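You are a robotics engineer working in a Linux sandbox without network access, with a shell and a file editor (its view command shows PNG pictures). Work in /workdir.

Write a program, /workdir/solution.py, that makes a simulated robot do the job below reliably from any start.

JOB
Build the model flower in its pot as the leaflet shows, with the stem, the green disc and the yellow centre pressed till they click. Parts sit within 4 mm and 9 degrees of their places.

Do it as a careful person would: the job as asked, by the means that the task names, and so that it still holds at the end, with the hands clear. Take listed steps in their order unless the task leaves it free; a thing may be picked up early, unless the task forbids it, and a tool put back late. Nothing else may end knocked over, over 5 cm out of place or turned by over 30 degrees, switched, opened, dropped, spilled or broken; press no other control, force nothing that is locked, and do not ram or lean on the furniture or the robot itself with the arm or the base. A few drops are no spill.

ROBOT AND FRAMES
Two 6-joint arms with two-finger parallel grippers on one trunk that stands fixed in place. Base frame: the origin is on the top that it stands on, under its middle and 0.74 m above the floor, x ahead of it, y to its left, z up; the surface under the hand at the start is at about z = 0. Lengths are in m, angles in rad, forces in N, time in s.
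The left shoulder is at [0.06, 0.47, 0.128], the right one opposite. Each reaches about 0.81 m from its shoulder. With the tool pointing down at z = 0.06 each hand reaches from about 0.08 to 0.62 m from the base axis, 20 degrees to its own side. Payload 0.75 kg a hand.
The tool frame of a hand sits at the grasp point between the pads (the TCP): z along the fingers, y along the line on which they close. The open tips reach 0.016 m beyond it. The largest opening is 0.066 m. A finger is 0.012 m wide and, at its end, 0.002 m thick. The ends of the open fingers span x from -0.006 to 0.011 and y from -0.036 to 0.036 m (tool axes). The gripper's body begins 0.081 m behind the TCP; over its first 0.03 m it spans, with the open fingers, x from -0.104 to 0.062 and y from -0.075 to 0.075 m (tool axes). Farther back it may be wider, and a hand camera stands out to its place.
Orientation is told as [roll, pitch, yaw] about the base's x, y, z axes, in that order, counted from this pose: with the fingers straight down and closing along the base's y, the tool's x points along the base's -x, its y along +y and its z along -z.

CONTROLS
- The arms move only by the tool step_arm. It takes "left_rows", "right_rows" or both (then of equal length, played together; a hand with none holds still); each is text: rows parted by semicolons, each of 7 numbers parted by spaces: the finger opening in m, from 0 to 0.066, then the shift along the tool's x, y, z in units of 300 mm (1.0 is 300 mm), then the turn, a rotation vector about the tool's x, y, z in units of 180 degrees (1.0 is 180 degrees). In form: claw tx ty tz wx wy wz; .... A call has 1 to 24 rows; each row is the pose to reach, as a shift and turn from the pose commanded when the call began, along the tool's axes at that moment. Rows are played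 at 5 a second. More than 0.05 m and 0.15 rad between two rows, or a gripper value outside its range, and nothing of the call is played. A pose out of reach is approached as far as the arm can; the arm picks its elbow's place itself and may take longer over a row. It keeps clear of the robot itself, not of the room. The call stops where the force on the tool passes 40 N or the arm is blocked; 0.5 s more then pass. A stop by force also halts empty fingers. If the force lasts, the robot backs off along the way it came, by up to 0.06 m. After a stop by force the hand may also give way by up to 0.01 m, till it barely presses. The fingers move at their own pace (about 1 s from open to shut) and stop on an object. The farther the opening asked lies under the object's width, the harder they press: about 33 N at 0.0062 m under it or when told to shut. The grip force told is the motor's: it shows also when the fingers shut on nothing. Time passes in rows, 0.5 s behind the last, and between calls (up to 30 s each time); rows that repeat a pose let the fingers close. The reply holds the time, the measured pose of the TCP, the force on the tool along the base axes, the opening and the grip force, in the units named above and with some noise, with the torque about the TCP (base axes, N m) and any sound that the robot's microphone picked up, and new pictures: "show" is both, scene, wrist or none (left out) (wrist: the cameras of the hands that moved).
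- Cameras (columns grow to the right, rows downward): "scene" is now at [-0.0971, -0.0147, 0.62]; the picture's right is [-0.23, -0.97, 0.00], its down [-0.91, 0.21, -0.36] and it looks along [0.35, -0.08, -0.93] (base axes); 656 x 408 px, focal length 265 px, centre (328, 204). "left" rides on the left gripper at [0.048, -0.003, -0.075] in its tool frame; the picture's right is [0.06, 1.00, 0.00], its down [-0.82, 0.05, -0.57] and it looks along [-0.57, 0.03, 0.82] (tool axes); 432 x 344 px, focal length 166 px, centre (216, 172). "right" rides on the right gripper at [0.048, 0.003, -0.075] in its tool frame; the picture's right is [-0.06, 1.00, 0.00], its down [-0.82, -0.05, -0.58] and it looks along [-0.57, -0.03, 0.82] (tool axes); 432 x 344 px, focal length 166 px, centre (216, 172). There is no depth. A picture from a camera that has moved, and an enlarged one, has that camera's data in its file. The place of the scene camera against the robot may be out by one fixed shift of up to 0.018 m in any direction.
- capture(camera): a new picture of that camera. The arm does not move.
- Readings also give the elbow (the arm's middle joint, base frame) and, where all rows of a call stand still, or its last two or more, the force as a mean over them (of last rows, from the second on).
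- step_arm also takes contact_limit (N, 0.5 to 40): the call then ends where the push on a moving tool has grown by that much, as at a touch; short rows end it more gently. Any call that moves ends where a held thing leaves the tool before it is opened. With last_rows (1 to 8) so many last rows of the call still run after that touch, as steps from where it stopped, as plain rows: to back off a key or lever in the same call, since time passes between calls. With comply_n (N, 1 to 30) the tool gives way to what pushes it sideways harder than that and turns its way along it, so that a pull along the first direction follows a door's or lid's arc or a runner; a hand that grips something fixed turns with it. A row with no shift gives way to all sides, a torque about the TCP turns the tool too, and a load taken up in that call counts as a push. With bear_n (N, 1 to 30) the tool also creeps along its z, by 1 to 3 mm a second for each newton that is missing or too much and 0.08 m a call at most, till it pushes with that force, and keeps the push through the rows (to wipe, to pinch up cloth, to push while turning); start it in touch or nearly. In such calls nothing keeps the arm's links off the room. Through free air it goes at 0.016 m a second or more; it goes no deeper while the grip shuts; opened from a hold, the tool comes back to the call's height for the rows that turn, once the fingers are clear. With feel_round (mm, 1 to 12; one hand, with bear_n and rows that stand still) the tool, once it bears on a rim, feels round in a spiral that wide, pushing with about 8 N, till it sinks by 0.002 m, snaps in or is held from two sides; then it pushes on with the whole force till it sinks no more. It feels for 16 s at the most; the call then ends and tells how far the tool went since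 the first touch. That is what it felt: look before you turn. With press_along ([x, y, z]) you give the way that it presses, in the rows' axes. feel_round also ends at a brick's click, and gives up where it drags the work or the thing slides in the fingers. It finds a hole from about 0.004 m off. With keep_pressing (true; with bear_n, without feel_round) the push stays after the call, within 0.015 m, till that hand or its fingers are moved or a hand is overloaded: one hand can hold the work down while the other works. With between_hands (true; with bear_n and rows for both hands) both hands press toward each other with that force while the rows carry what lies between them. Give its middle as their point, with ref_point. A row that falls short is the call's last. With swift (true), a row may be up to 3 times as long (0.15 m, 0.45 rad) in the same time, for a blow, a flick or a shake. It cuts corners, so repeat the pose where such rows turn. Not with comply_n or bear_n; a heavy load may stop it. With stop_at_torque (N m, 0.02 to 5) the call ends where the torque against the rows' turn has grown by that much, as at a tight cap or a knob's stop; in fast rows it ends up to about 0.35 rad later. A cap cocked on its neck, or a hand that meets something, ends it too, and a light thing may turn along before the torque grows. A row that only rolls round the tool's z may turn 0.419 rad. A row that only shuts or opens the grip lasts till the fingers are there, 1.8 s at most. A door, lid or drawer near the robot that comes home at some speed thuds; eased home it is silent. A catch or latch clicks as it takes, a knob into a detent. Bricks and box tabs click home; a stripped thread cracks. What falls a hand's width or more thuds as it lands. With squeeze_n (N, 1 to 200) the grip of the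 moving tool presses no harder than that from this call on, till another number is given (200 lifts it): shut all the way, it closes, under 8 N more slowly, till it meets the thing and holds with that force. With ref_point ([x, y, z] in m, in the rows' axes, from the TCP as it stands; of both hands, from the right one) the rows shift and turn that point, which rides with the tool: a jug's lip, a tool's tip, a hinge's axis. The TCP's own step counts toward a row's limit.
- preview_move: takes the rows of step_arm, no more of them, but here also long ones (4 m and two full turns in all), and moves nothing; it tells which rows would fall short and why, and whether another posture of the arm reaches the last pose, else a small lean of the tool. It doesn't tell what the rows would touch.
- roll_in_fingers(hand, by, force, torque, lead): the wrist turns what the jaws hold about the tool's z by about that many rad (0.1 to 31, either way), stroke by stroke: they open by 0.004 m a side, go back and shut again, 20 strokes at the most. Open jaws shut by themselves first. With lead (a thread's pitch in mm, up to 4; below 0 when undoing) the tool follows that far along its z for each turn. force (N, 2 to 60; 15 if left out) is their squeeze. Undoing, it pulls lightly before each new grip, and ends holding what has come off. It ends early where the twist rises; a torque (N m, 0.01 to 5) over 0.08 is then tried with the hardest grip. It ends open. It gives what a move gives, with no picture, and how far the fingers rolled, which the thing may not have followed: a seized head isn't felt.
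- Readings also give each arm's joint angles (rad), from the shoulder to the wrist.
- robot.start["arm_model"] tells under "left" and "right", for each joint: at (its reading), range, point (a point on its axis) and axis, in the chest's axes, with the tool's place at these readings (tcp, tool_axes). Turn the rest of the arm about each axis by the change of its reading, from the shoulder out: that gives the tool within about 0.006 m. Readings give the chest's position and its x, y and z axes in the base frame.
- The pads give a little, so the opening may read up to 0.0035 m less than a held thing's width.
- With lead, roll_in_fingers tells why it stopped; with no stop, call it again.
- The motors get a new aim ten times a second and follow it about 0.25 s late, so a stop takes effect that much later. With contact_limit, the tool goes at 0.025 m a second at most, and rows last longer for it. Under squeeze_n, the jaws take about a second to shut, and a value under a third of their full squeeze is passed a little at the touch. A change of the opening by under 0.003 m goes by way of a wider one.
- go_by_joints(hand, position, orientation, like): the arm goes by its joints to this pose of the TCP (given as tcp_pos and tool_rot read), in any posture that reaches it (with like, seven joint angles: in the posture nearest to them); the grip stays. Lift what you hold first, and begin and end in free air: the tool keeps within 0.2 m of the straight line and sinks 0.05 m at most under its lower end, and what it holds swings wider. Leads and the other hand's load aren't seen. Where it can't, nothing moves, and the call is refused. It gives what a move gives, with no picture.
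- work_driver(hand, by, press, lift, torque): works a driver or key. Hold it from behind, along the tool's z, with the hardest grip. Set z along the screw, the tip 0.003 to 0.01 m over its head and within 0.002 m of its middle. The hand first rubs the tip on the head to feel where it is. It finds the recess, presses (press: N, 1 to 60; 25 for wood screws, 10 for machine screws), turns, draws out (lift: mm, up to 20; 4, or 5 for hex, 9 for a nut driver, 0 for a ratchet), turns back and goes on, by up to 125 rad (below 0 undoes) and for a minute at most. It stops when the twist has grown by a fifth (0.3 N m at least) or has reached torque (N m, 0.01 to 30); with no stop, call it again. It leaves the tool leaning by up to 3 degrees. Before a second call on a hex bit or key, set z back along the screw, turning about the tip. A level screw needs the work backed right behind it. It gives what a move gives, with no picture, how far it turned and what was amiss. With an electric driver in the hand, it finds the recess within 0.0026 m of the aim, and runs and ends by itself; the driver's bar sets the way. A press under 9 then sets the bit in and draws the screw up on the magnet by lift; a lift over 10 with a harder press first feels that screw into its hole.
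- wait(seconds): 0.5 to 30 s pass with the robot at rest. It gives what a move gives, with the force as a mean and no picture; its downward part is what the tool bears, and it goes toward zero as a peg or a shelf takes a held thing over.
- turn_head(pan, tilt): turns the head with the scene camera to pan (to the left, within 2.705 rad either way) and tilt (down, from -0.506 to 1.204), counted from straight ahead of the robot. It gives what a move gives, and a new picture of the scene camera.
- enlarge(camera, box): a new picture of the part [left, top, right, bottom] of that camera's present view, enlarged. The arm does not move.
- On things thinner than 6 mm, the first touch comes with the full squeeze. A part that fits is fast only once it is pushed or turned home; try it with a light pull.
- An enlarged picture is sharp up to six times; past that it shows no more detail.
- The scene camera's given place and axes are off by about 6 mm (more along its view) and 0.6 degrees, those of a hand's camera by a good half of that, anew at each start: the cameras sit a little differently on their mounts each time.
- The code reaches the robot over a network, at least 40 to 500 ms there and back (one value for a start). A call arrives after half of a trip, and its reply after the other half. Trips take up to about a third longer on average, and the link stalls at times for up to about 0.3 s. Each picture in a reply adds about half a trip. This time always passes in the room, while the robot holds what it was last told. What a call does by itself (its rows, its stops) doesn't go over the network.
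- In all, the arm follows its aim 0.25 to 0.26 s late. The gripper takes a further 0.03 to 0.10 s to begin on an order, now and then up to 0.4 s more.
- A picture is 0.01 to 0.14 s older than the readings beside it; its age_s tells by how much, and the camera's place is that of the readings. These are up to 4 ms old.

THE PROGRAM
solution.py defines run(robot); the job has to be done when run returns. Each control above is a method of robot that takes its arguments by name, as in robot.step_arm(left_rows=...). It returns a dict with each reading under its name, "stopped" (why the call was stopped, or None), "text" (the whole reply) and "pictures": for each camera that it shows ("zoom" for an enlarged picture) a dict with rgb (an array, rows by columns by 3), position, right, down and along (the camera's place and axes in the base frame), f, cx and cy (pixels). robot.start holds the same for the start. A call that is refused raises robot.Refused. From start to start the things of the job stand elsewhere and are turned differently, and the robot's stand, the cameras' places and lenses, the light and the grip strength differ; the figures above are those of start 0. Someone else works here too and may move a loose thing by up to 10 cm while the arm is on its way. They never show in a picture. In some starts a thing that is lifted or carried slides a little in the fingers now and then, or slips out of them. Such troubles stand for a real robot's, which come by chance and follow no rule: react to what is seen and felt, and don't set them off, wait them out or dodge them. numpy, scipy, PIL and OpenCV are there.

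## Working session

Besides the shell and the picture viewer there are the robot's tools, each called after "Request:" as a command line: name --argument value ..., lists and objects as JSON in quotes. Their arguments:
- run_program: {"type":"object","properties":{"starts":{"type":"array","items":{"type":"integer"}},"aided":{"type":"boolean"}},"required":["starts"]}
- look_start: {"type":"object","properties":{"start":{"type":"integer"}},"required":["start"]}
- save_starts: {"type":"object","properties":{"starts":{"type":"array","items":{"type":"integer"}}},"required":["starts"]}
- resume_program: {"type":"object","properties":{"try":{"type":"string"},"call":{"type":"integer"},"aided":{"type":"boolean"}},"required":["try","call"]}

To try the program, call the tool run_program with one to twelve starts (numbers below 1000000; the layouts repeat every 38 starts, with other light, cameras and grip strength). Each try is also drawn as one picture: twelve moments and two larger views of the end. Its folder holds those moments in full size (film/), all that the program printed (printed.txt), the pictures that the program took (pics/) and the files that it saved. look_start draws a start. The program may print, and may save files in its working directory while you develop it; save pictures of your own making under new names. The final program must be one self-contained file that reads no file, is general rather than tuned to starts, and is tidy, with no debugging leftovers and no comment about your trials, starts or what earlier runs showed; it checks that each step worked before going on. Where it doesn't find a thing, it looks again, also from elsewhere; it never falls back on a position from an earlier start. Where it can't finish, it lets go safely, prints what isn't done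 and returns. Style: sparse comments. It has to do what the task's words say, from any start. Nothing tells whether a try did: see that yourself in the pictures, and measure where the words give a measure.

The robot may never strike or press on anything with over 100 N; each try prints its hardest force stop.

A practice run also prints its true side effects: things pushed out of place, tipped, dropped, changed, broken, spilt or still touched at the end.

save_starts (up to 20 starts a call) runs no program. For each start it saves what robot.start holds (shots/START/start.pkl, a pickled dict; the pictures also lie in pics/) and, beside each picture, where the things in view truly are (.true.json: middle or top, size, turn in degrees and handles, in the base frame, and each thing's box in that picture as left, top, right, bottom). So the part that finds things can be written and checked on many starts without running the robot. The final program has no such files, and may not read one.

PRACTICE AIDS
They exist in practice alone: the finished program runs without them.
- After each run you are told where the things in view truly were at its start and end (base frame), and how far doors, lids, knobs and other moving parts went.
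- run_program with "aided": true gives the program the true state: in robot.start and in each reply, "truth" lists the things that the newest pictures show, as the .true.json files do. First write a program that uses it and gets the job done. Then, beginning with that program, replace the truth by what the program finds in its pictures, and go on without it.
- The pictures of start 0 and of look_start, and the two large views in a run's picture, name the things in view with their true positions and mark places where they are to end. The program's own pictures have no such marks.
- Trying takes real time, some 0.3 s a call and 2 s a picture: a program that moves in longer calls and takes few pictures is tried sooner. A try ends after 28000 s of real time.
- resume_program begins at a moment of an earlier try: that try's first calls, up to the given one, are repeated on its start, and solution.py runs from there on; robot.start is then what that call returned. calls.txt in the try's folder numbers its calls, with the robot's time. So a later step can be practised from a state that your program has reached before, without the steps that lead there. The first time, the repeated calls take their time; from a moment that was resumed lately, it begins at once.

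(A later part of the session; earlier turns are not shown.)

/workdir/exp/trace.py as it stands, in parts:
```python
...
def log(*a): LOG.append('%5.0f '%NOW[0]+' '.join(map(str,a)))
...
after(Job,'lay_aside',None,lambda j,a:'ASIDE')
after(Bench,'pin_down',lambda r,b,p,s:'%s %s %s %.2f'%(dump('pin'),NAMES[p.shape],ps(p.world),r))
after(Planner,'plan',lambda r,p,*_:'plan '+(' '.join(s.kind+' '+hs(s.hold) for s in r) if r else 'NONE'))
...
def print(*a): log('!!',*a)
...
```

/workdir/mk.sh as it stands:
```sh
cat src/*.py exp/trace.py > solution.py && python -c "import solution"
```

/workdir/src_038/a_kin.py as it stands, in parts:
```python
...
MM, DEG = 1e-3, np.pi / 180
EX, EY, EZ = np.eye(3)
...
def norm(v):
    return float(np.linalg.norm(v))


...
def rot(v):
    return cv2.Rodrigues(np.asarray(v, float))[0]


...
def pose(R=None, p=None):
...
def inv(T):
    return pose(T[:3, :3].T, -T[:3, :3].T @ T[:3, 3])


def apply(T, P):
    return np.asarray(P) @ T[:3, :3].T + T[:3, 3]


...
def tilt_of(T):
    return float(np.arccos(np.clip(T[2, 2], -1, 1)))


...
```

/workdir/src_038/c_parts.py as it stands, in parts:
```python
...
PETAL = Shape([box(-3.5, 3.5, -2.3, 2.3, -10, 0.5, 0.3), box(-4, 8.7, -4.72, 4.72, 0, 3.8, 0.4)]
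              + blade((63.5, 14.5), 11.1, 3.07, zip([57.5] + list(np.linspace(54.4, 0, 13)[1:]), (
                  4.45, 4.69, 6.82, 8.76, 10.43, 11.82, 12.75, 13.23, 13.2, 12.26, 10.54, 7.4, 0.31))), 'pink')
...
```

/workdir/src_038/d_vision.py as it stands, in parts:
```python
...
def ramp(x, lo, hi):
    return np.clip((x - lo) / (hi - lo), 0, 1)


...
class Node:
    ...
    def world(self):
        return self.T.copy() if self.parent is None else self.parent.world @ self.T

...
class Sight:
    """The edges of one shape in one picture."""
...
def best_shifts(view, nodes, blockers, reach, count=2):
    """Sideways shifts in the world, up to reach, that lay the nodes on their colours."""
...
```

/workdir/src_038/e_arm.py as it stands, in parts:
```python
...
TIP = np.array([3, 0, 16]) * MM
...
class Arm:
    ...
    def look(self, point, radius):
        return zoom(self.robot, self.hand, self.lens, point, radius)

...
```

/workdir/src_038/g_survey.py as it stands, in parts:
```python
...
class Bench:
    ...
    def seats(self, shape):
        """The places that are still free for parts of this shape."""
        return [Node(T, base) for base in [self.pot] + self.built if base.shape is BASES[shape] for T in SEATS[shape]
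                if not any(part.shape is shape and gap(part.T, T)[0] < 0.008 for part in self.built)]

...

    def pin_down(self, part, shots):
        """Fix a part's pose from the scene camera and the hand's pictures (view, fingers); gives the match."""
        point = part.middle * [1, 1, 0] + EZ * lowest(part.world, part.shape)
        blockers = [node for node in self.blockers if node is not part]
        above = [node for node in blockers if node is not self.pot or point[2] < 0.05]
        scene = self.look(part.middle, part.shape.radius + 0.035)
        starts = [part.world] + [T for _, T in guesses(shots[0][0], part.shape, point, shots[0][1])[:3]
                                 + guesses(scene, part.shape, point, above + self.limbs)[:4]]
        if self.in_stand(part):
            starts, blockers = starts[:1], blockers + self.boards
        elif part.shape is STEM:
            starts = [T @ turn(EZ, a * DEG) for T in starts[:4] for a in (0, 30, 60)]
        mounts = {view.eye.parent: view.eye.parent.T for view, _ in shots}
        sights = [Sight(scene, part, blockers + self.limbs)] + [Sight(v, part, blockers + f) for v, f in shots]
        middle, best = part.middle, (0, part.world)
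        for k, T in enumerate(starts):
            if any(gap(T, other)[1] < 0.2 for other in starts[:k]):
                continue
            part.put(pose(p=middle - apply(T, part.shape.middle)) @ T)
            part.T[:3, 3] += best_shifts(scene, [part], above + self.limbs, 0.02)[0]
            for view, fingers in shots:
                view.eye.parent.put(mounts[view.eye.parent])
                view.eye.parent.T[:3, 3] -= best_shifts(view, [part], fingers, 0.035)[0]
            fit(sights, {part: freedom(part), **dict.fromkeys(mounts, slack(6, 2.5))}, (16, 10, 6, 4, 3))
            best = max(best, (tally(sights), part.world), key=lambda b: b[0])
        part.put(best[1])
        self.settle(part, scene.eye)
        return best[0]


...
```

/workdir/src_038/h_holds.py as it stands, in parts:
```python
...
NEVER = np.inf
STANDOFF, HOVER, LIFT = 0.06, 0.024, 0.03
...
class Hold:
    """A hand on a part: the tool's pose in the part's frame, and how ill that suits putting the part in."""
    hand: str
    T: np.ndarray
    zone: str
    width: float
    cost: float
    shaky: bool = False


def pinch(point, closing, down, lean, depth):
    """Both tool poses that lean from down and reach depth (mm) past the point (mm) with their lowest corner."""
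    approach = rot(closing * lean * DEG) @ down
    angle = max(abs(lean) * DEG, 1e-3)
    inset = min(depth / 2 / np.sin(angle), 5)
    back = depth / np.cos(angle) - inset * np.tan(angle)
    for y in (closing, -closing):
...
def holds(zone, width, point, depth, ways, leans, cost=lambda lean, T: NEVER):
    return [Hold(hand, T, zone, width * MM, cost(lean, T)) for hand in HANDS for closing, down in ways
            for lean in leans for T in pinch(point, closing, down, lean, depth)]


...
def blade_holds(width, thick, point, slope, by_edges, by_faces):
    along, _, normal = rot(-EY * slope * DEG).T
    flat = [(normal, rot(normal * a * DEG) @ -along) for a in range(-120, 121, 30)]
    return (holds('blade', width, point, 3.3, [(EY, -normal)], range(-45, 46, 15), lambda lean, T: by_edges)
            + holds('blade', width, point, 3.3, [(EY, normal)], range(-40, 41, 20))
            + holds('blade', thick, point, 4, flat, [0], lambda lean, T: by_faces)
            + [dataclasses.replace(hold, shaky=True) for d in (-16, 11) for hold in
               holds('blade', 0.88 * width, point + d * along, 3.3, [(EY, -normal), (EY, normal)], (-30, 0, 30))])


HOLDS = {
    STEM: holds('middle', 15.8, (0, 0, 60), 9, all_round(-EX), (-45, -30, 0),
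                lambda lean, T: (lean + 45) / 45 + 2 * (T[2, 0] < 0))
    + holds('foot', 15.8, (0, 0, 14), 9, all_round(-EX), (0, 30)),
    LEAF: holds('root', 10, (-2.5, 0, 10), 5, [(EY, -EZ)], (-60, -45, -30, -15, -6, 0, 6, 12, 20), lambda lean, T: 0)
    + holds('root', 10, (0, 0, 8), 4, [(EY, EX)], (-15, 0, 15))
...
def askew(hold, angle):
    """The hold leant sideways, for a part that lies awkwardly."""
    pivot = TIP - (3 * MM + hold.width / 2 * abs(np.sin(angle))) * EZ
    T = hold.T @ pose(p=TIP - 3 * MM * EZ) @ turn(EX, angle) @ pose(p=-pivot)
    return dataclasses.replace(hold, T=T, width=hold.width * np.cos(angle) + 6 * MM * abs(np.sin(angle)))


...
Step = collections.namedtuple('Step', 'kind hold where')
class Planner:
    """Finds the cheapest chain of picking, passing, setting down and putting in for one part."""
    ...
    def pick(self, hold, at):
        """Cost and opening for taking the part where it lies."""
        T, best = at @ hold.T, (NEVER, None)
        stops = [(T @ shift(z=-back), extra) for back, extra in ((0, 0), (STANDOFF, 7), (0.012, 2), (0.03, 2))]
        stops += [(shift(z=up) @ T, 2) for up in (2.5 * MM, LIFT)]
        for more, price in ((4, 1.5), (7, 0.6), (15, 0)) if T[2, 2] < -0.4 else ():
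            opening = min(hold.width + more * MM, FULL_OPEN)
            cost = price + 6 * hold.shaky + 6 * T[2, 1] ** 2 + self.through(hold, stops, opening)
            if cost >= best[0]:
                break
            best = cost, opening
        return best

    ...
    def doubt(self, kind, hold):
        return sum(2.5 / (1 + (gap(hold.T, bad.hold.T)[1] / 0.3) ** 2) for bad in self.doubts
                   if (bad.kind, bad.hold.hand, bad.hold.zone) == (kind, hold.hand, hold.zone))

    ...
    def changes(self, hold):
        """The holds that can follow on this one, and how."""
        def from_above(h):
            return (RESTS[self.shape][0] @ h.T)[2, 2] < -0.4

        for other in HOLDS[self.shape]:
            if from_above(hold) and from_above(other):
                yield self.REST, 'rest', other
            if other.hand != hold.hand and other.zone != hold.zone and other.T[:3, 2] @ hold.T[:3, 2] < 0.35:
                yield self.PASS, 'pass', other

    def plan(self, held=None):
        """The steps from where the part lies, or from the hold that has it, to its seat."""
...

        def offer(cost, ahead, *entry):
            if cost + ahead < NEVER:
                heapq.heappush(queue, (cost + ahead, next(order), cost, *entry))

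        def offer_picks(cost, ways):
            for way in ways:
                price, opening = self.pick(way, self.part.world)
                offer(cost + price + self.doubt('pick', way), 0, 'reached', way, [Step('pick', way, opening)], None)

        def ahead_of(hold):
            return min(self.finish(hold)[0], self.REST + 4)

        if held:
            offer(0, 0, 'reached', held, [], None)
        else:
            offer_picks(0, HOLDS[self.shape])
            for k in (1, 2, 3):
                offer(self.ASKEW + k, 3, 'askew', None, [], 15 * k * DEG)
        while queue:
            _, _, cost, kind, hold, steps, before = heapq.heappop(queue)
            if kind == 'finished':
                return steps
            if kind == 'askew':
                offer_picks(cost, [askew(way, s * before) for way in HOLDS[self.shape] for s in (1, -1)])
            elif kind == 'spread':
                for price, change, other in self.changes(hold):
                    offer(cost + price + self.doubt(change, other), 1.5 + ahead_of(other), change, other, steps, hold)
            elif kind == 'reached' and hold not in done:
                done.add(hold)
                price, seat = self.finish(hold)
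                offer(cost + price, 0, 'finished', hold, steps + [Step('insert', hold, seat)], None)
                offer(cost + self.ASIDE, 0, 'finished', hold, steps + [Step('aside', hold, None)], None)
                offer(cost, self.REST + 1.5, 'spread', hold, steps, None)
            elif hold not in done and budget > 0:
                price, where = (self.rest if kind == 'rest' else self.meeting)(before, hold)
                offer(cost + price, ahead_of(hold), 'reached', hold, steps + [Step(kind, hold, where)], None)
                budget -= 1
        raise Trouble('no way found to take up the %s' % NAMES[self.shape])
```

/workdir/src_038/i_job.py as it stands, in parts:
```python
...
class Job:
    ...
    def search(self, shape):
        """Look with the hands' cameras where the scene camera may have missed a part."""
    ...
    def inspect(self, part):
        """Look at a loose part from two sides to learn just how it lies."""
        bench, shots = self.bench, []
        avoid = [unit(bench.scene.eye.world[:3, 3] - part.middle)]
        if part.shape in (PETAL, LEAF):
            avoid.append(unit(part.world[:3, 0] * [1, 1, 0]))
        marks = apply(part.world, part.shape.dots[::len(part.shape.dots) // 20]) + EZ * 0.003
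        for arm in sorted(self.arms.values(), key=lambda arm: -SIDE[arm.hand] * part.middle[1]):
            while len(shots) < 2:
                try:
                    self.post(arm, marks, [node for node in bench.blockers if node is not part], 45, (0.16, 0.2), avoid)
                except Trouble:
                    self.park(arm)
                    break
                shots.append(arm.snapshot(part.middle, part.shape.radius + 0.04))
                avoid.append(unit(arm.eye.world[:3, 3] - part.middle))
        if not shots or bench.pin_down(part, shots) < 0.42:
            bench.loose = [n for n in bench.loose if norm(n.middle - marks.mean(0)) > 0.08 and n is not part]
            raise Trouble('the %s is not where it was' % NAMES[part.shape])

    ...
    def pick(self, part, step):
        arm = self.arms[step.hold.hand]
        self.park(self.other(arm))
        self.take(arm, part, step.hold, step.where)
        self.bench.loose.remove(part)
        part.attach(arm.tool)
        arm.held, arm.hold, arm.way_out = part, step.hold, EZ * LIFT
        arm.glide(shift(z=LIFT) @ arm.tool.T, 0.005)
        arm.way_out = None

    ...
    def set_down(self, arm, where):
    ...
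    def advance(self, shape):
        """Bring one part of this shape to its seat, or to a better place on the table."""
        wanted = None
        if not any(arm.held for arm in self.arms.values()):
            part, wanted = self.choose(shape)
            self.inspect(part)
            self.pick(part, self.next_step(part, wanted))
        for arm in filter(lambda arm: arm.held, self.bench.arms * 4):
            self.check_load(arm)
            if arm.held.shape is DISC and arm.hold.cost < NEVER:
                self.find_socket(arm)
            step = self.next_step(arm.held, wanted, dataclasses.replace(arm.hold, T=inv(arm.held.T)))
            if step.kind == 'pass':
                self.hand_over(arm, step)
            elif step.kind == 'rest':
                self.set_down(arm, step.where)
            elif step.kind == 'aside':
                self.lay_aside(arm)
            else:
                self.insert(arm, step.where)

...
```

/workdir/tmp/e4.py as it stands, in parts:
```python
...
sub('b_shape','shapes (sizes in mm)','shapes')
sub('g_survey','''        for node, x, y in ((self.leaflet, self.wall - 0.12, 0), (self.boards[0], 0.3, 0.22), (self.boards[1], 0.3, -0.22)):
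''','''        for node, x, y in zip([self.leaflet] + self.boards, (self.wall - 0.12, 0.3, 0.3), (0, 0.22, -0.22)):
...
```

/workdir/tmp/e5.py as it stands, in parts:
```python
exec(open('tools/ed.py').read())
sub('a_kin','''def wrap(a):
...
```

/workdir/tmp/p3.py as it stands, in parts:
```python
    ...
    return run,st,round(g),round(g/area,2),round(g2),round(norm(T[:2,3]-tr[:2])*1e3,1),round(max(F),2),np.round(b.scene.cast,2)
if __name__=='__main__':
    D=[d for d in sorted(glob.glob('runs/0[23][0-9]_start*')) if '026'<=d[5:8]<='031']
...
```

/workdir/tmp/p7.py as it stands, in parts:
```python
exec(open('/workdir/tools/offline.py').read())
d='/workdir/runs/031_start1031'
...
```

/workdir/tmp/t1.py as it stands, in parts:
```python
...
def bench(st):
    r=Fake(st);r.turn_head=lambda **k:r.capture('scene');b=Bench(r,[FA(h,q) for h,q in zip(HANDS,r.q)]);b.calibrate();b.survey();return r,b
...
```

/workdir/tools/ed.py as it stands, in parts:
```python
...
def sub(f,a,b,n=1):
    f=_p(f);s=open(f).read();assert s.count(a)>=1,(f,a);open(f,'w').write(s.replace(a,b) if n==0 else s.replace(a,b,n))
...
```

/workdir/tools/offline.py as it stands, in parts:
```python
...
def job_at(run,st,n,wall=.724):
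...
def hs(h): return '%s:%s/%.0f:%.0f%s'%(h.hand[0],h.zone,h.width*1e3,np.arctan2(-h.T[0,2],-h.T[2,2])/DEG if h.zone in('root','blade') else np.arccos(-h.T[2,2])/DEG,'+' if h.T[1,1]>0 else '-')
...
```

View /workdir/tmp/a.png

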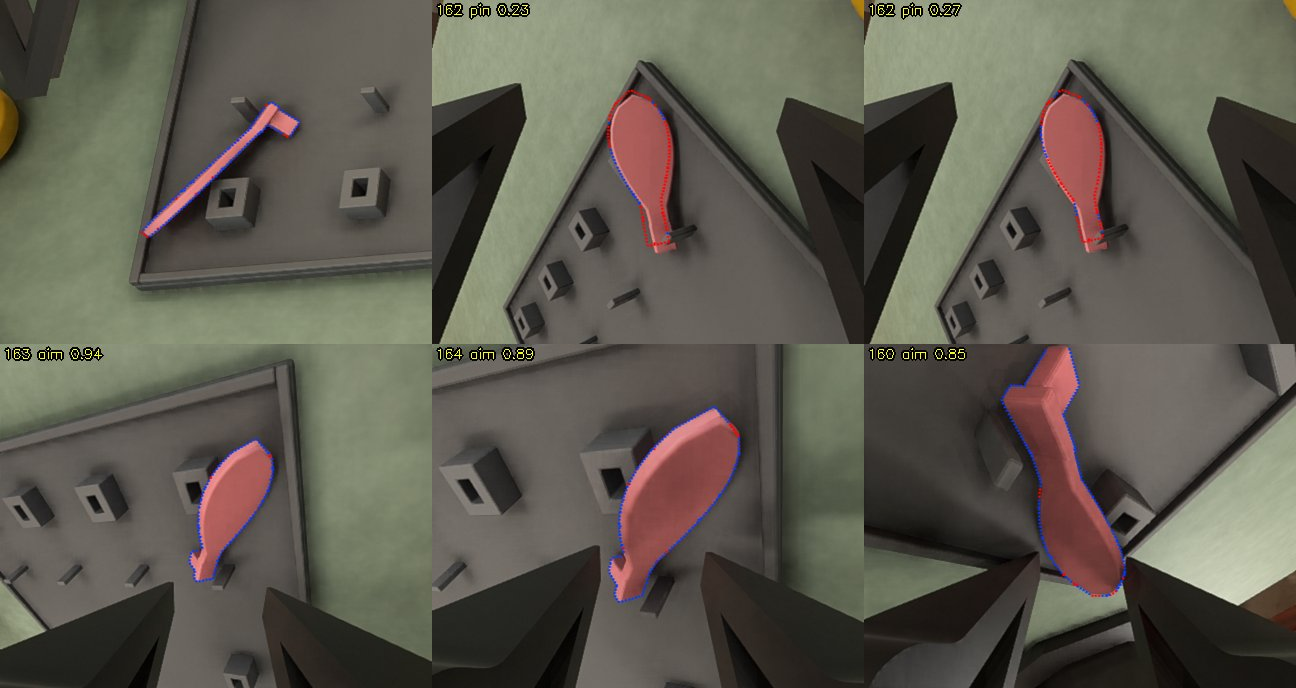

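```bash
cd /workdir; cat tools/ed.py; cat > tmp/e1.py <<'E'
exec(open('tools/ed.py').read())
sub('h_holds','''               holds('blade', 0.88 * width, point + d * along, 3.3, [(EY, -normal), (EY, normal)], (-30, 0, 30))])
''','''               holds('blade', 0.88 * width, point + d * along, 3.3, [(EY, -normal), (EY, normal)], (-30, 0, 30))]
            + [hold for d, out in ((-0.9, 0.21), (-0.45, 0.41), (0, 0.5), (0.45, 0.44)) for s in (EY, -EY) for hold in
               holds('margin', thick, point + width * (d * along + out * s), 7, [(normal, -s)], (-25, 0, 25))])
''')
sub('h_holds','''        for other in HOLDS[self.shape]:
            if from_above''','''        for other in filter(lambda h: h.zone != 'margin', HOLDS[self.shape]):
            if from_above''')
sub('h_holds','''                yield self.REST, 'rest', other''','''                yield self.REST + self.doubt('pick', other), 'rest', other''')
sub('h_holds','''            cost = price + 6 * hold.shaky''','''            price += sum(bad.kind == 'pick' and abs(bad.where - opening) < MM for bad in self.doubts)
            cost = price + 6 * hold.shaky''')
sub('i_job','''                self.set_down(arm, step.where)
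''','''                self.set_down(arm, step.where)
                self.doubts.append(step)
''')
sub('i_job','''        bench, shots = self.bench, []
''','''        bench, shots = self.bench, []
        scene = bench.look(part.middle, part.shape.radius + 0.035)
''')
sub('i_job','bench.pin_down(part, shots)','bench.pin_down(part, scene, shots)')
sub('g_survey','def pin_down(self, part, shots)','def pin_down(self, part, scene, shots)')
sub('g_survey','''        scene = self.look(part.middle, part.shape.radius + 0.035)
''','')
sub('g_survey','above + self.limbs)[:4]','above)[:4]')
sub('g_survey','[Sight(scene, part, blockers + self.limbs)]','[Sight(scene, part, blockers)]')
sub('g_survey','best_shifts(scene, [part], above + self.limbs, 0.02)','best_shifts(scene, [part], above, 0.02)')
E
python3 tmp/e1.py; cat > tmp/u4.py <<'E'
exec(open('/workdir/tools/offline.py').read())
import re
CASES=[('027',10,169),('027',13,124),('027',13,148),('027',3,140),('028',53,96),('028',64,148),('029',68,141),('029',70,166),('037',2012,150),('026',11,155),('038',1001,127),('038',2057,156),('038',2093,149),('038',2093,155)]
def case(run,st,n):
    txt=open('runs/%s_start%d/log.txt'%(run,st)).read()
    m=re.search(r'#%d pin .* petal \[([^\]]*)\] \[([^\]]*)\]'%n,txt)
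    T=pose(Rotation.from_euler('xyz',[float(x) for x in m[2].split()],degrees=True).as_matrix(),np.array([float(x) for x in m[1].split()])*MM)
    j=job_at(run,st,n-1);p=min(j.bench.loose,key=lambda q:norm(q.middle-apply(T,PETAL.middle)));p.T=T
    return j,p
def ask(h,sh=PETAL):
    y=h.T[:3,1];n=rot(-EY*11*DEG)[:,2]
    return round(min(np.arccos(min(abs(y[1]),1)),np.arccos(min(abs(y@n),1)))/DEG)
if __name__=='__main__':
  for c in CASES[int(sys.argv[1])::int(sys.argv[2])]:
    j,p=case(*c);t=time.time()
    out=[]
    for k in range(int(os.environ.get('K',2))):
        P=Planner(j.bench,p,dict.fromkeys(j.bench.seats(PETAL),0),j.doubts,j.rng)
        try: S=P.plan()
        except Trouble: out.append('NONE');break
        h=S[0].hold
        out.append('[a%d c%.1f o%.0f x%.0f side%.0f] '%(ask(h),P.pick(h,p.world)[0],S[0].where*1e3,apply(h.T,TIP)[0]*1e3,np.arcsin(abs((p.world@h.T)[2,1]))/DEG)+' '.join(s.kind+' '+hs(s.hold) for s in S).replace('blade','b').replace('root','r').replace('margin','m').replace('insert','ins'));j.doubts.append(S[0])
    print(c,round(tilt_of(p.T)/DEG),'t%.0f'%(time.time()-t),' || '.join(out),flush=True)
E
nproc; for i in 0 1 2 3; do python3 tmp/u4.py $i 4 & done; wait
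```

```text
def _p(f): return f if '.' in f else '/workdir/src/%s.py'%f
def sub(f,a,b,n=1):
    f=_p(f);s=open(f).read();assert s.count(a)>=1,(f,a);open(f,'w').write(s.replace(a,b) if n==0 else s.replace(a,b,n))
def between(f,a,b,new):
    f=_p(f);s=open(f).read();i=s.index(a);j=s.index(b,i) if b else len(s);open(f,'w').write(s[:i]+new+s[j:])
2
('027', 13, 148) 35 t6 [a15 c2.5 o18 x3 side18] pick l:r/11:-10- ins l:r/11:-10- || [a15 c2.8 o15 x3 side18] pick l:r/11:-10+ ins l:r/11:-10+
('029', 68, 141) 66 t2 [a0 c1.2 o18 x49 side23] pick r:m/3:85- pass l:r/9:-30+ ins l:r/9:-30+ || [a0 c1.8 o10 x49 side23] pick r:m/3:85- pass l:r/9:-30+ ins l:r/9:-30+
('027', 3, 140) 66 t9 [a0 c3.0 o10 x28 side22] pick l:m/3:90- pass r:r/9:-40+ ins r:r/9:-40+ || [a0 c3.5 o7 x54 side22] pick l:m/3:95- pass r:r/9:-50+ ins r:r/9:-50+
('027', 10, 169) 62 t11 [a0 c2.9 o18 x49 side27] pick r:m/3:85- pass l:r/9:20- ins l:r/9:20- || [a0 c3.5 o10 x49 side27] pick r:m/3:85- pass l:r/9:20- ins l:r/9:20-
('028', 53, 96) 77 t2 [a0 c0.4 o18 x49 side11] pick l:m/3:85- pass r:r/9:-0- ins r:r/9:-0- || [a0 c1.1 o10 x49 side11] pick l:m/3:85- pass r:r/9:-0- ins r:r/9:-0-
('037', 2012, 150) 37 t3 [a15 c1.3 o26 x3 side20] pick r:r/11:-10+ ins r:r/11:-10+ || [a15 c2.1 o18 x1 side21] pick r:r/11:10- ins r:r/11:10-
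('038', 2093, 149) 67 t5 [a0 c3.2 o10 x49 side22] pick l:m/3:85- pass r:r/9:10- ins r:r/9:10- || [a0 c3.7 o7 x49 side22] pick l:m/3:85- pass r:r/9:10- ins r:r/9:10-
('029', 70, 166) 35 t18 [a30 c1.1 o26 x-5 side14] pick l:r/11:45- ins l:r/11:45- || [a30 c1.8 o18 x6 side6] pick l:r/11:-40- rest r:r/9:-30+ ins r:r/9:-30+
('038', 2057, 156) 49 t21 [a45 c0.5 o21 x19 side0] pick l:m/6:50- rest l:r/9:10+ ins l:r/9:10+ || [a45 c1.7 o13 x19 side0] pick l:m/6:50+ rest l:r/9:10+ ins l:r/9:10+
('027', 13, 124) 61 t48 [a15 c7.8 o15 x5 side47] pick l:r/11:-30- ins l:r/11:-30- || [a30 c6.4 o18 x6 side35] pick l:r/11:-40+ ins l:r/11:-40+
('038', 1001, 127) 61 t40 [a30 c5.0 o26 x6 side35] pick l:r/11:-40+ ins l:r/11:-40+ || [a15 c7.2 o18 x6 side49] pick l:r/11:-40- ins l:r/11:-40-
('028', 64, 148) 89 t7 [a0 c0.4 o18 x49 side0] pick l:m/3:85- pass r:r/9:-50+ rest l:r/9:10- ins l:r/9:10- || [a0 c1.0 o10 x49 side0] pick l:m/3:85- pass r:r/9:-50+ rest l:r/9:10- ins l:r/9:10-
('026', 11, 155) 34 t0 [a0 c3.3 o16 x3 side33] pick r:r/9:-20+ ins r:r/9:-20+ || [a0 c3.9 o13 x3 side33] pick r:r/9:-20+ ins r:r/9:-20+
('038', 2093, 155) 88 t1 [a0 c0.7 o18 x49 side0] pick l:m/3:85- pass r:r/9:10- ins r:r/9:10- || [a0 c0.9 o10 x49 side0] pick l:m/3:85- pass r:r/9:10- ins r:r/9:10-
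```

```bash
cd /workdir; cat > tmp/e2.py <<'E'
exec(open('tools/ed.py').read())
sub('h_holds','''    shaky: bool = False

''','''    shaky: bool = False
    square: object = None

    @property
    def shut(self):
        """The hold once the pads have turned the part square to them."""
        return self.square or self

''')
sub('h_holds','''    return dataclasses.replace(hold, T=T, width=hold.width * np.cos(angle) + 6 * MM * abs(np.sin(angle)))''',
'''    return dataclasses.replace(hold, T=T, width=hold.width * np.cos(angle) + 6 * MM * abs(np.sin(angle)), square=hold)''')
sub('h_holds','''        for more, price in ((4, 1.5)''','''        awkward = 6 * hold.shaky + 6 * T[2, 1] ** 2 + 14 * ramp(abs((at @ hold.shut.T)[2, 1]), 0.64, 0.85)
        for more, price in ((4, 1.5)''')
sub('h_holds','cost = price + 6 * hold.shaky + 6 * T[2, 1] ** 2 + self.through','cost = price + awkward + self.through')
sub('h_holds',"0, 'reached', way, [Step('pick', way, opening)], None)","0, 'reached', way.shut, [Step('pick', way, opening)])")
sub('h_holds','''        def offer(cost, ahead, *entry):
            if cost + ahead < NEVER:
                heapq.heappush(queue, (cost + ahead, next(order), cost, *entry))''','''        def offer(cost, ahead, kind, hold, steps, before=None):
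            if cost + ahead < NEVER:
                heapq.heappush(queue, (cost + ahead, next(order), cost, kind, hold, steps, before))''')
sub('h_holds',"offer(0, 0, 'reached', held, [], None)","offer(0, 0, 'reached', held, [])")
sub('h_holds',"[Step('insert', hold, seat)], None)","[Step('insert', hold, seat)])")
sub('h_holds',"[Step('aside', hold, None)], None)","[Step('aside', hold, None)])")
sub('i_job','''        arm.held, arm.hold, arm.way_out = part, step.hold, EZ * LIFT
''','''        part.T = inv(step.hold.shut.T) @ step.hold.T @ part.T
        arm.held, arm.hold, arm.way_out = part, step.hold.shut, EZ * LIFT
''')
E
python3 tmp/e2.py; grep -n "def ramp" -A3 src/*.py; for i in 0 1; do K=3 python3 tmp/u4.py $i 2 & done; wait
```

```text
src/d_vision.py:5:def ramp(x, lo, hi):
src/d_vision.py-6-    return np.clip((x - lo) / (hi - lo), 0, 1)
src/d_vision.py-7-
src/d_vision.py-8-
('027', 10, 169) 62 t7 [a0 c2.9 o18 x49 side27] pick r:m/3:85- pass l:r/9:20- ins l:r/9:20- || [a0 c3.5 o10 x49 side27] pick r:m/3:85- pass l:r/9:20- ins l:r/9:20- || [a0 c3.9 o7 x49 side27] pick r:m/3:85- pass l:r/9:20- ins l:r/9:20-
('027', 13, 124) 61 t9 [a0 c1.7 o18 x40 side28] pick l:m/3:90- pass r:r/9:-50+ rest l:r/9:-10+ ins l:r/9:-10+ || [a0 c2.3 o10 x40 side28] pick l:b/3:89- pass r:r/9:-50+ rest l:r/9:-10+ ins l:r/9:-10+ || [a0 c3.7 o7 x14 side28] pick l:m/3:85- pass r:b/3:79- pass l:r/9:-10+ ins l:r/9:-10+
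('027', 13, 148) 35 t3 [a15 c2.7 o18 x2 side18] pick l:r/11:-0+ ins l:r/9:-0+ || [a15 c3.1 o15 x1 side19] pick l:r/11:10- ins l:r/9:10- || [a30 c1.6 o26 x2 side3] pick l:r/11:-0+ ins l:r/9:-0+
('028', 53, 96) 77 t2 [a0 c0.4 o18 x49 side11] pick l:m/3:85- pass r:r/9:-0- ins r:r/9:-0- || [a0 c1.1 o10 x49 side11] pick l:m/3:85- pass r:r/9:-0- ins r:r/9:-0- || [a0 c2.3 o7 x54 side11] pick l:m/3:95- pass r:r/9:-40+ ins r:r/9:-40+
('027', 3, 140) 66 t4 [a0 c3.0 o10 x28 side22] pick l:m/3:90- pass r:r/9:-40+ ins r:r/9:-40+ || [a0 c3.5 o7 x54 side22] pick l:m/3:95- pass r:r/9:-50+ ins r:r/9:-50+ || [a0 c3.7 o18 x26 side22] pick l:m/3:85- pass r:r/9:-40+ ins r:r/9:-40+
('029', 68, 141) 66 t3 [a0 c1.2 o18 x49 side23] pick r:m/3:85- pass l:r/9:-30+ ins l:r/9:-30+ || [a0 c1.8 o10 x49 side23] pick r:m/3:85- pass l:r/9:-30+ ins l:r/9:-30+ || [a15 c0.4 o19 x49 side8] pick r:m/4:71- pass l:r/9:-30+ ins l:r/9:-30+
('028', 64, 148) 89 t7 [a0 c0.4 o18 x49 side0] pick l:m/3:85- pass r:r/9:-50+ rest l:r/9:10- ins l:r/9:10- || [a0 c1.0 o10 x49 side0] pick l:m/3:85- pass r:r/9:-50- rest l:r/9:10- ins l:r/9:10- || [a0 c4.2 o7 x38 side0] pick l:b/3:79- pass r:r/9:-50+ rest l:r/9:10- ins l:r/9:10-
('029', 70, 166) 35 t3 [a15 c1.8 o26 x-3 side22] pick l:r/11:28+ ins l:r/9:28+ || [a30 c1.7 o18 x-4 side11] pick l:r/11:36- ins l:r/9:36- || [a30 c2.5 o15 x-4 side11] pick l:r/11:36+ ins l:r/9:36+
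('037', 2012, 150) 37 t8 [a0 c2.9 o16 x2 side35] pick r:r/9:-10+ rest r:r/9:28- ins r:r/9:28- || [a30 c2.6 o26 x-2 side9] pick r:r/11:20- ins r:r/9:20- || [a30 c3.0 o18 x-2 side9] pick r:r/11:20+ ins r:r/9:20+
('026', 11, 155) 34 t1 [a0 c3.3 o16 x3 side33] pick r:r/9:-20+ ins r:r/9:-20+ || [a0 c3.9 o13 x3 side33] pick r:r/9:-20+ ins r:r/9:-20+ || [a30 c1.1 o26 x5 side4] pick r:r/11:-30- ins r:r/9:-30-
('038', 2057, 156) 49 t4 [a0 c5.6 o18 x17 side41] pick l:m/3:90- pass r:b/3:79- pass l:r/9:10- ins l:r/9:10- || [a0 c6.3 o10 x52 side41] pick l:m/3:90- pass r:r/9:-50+ rest l:r/9:20- ins l:r/9:20- || [a30 c1.7 o21 x19 side14] pick l:m/6:65- pass r:b/26:4+ rest l:r/9:20- ins l:r/9:20-
('038', 1001, 127) 61 t7 [a0 c1.7 o18 x52 side28] pick l:m/3:90- pass r:r/9:-50- rest l:r/9:-10+ ins l:r/9:-10+ || [a0 c2.3 o10 x40 side28] pick l:b/3:89- pass r:r/9:-50+ rest l:r/9:-10+ ins l:r/9:-10+ || [a0 c3.7 o7 x14 side28] pick l:m/3:85- pass r:b/3:79- pass l:r/9:-10+ ins l:r/9:-10+
('038', 2093, 155) 88 t2 [a0 c0.7 o18 x49 side0] pick l:m/3:85- pass r:r/9:10- ins r:r/9:10- || [a0 c0.9 o10 x49 side0] pick l:m/3:85- pass r:r/9:10- ins r:r/9:10- || [a0 c1.8 o7 x49 side0] pick l:m/3:85- pass r:r/9:10- ins r:r/9:10-
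('038', 2093, 149) 67 t4 [a0 c3.2 o10 x49 side22] pick l:m/3:85- pass r:r/9:10- ins r:r/9:10- || [a0 c3.7 o7 x49 side22] pick l:m/3:85- pass r:r/9:10- ins r:r/9:10- || [a0 c4.2 o10 x49 side22] pick l:m/3:85- pass r:r/9:10- ins r:r/9:10-
```

```bash
cd /workdir; sed -i "s/after(Bench,'pin_down',lambda r,b,p,s:/after(Bench,'pin_down',lambda r,b,p,*s:/" exp/trace.py; sh mk.sh; awk 'length>120' src/*.py; python3 -c "import solution"
```

```text
(no output)
```

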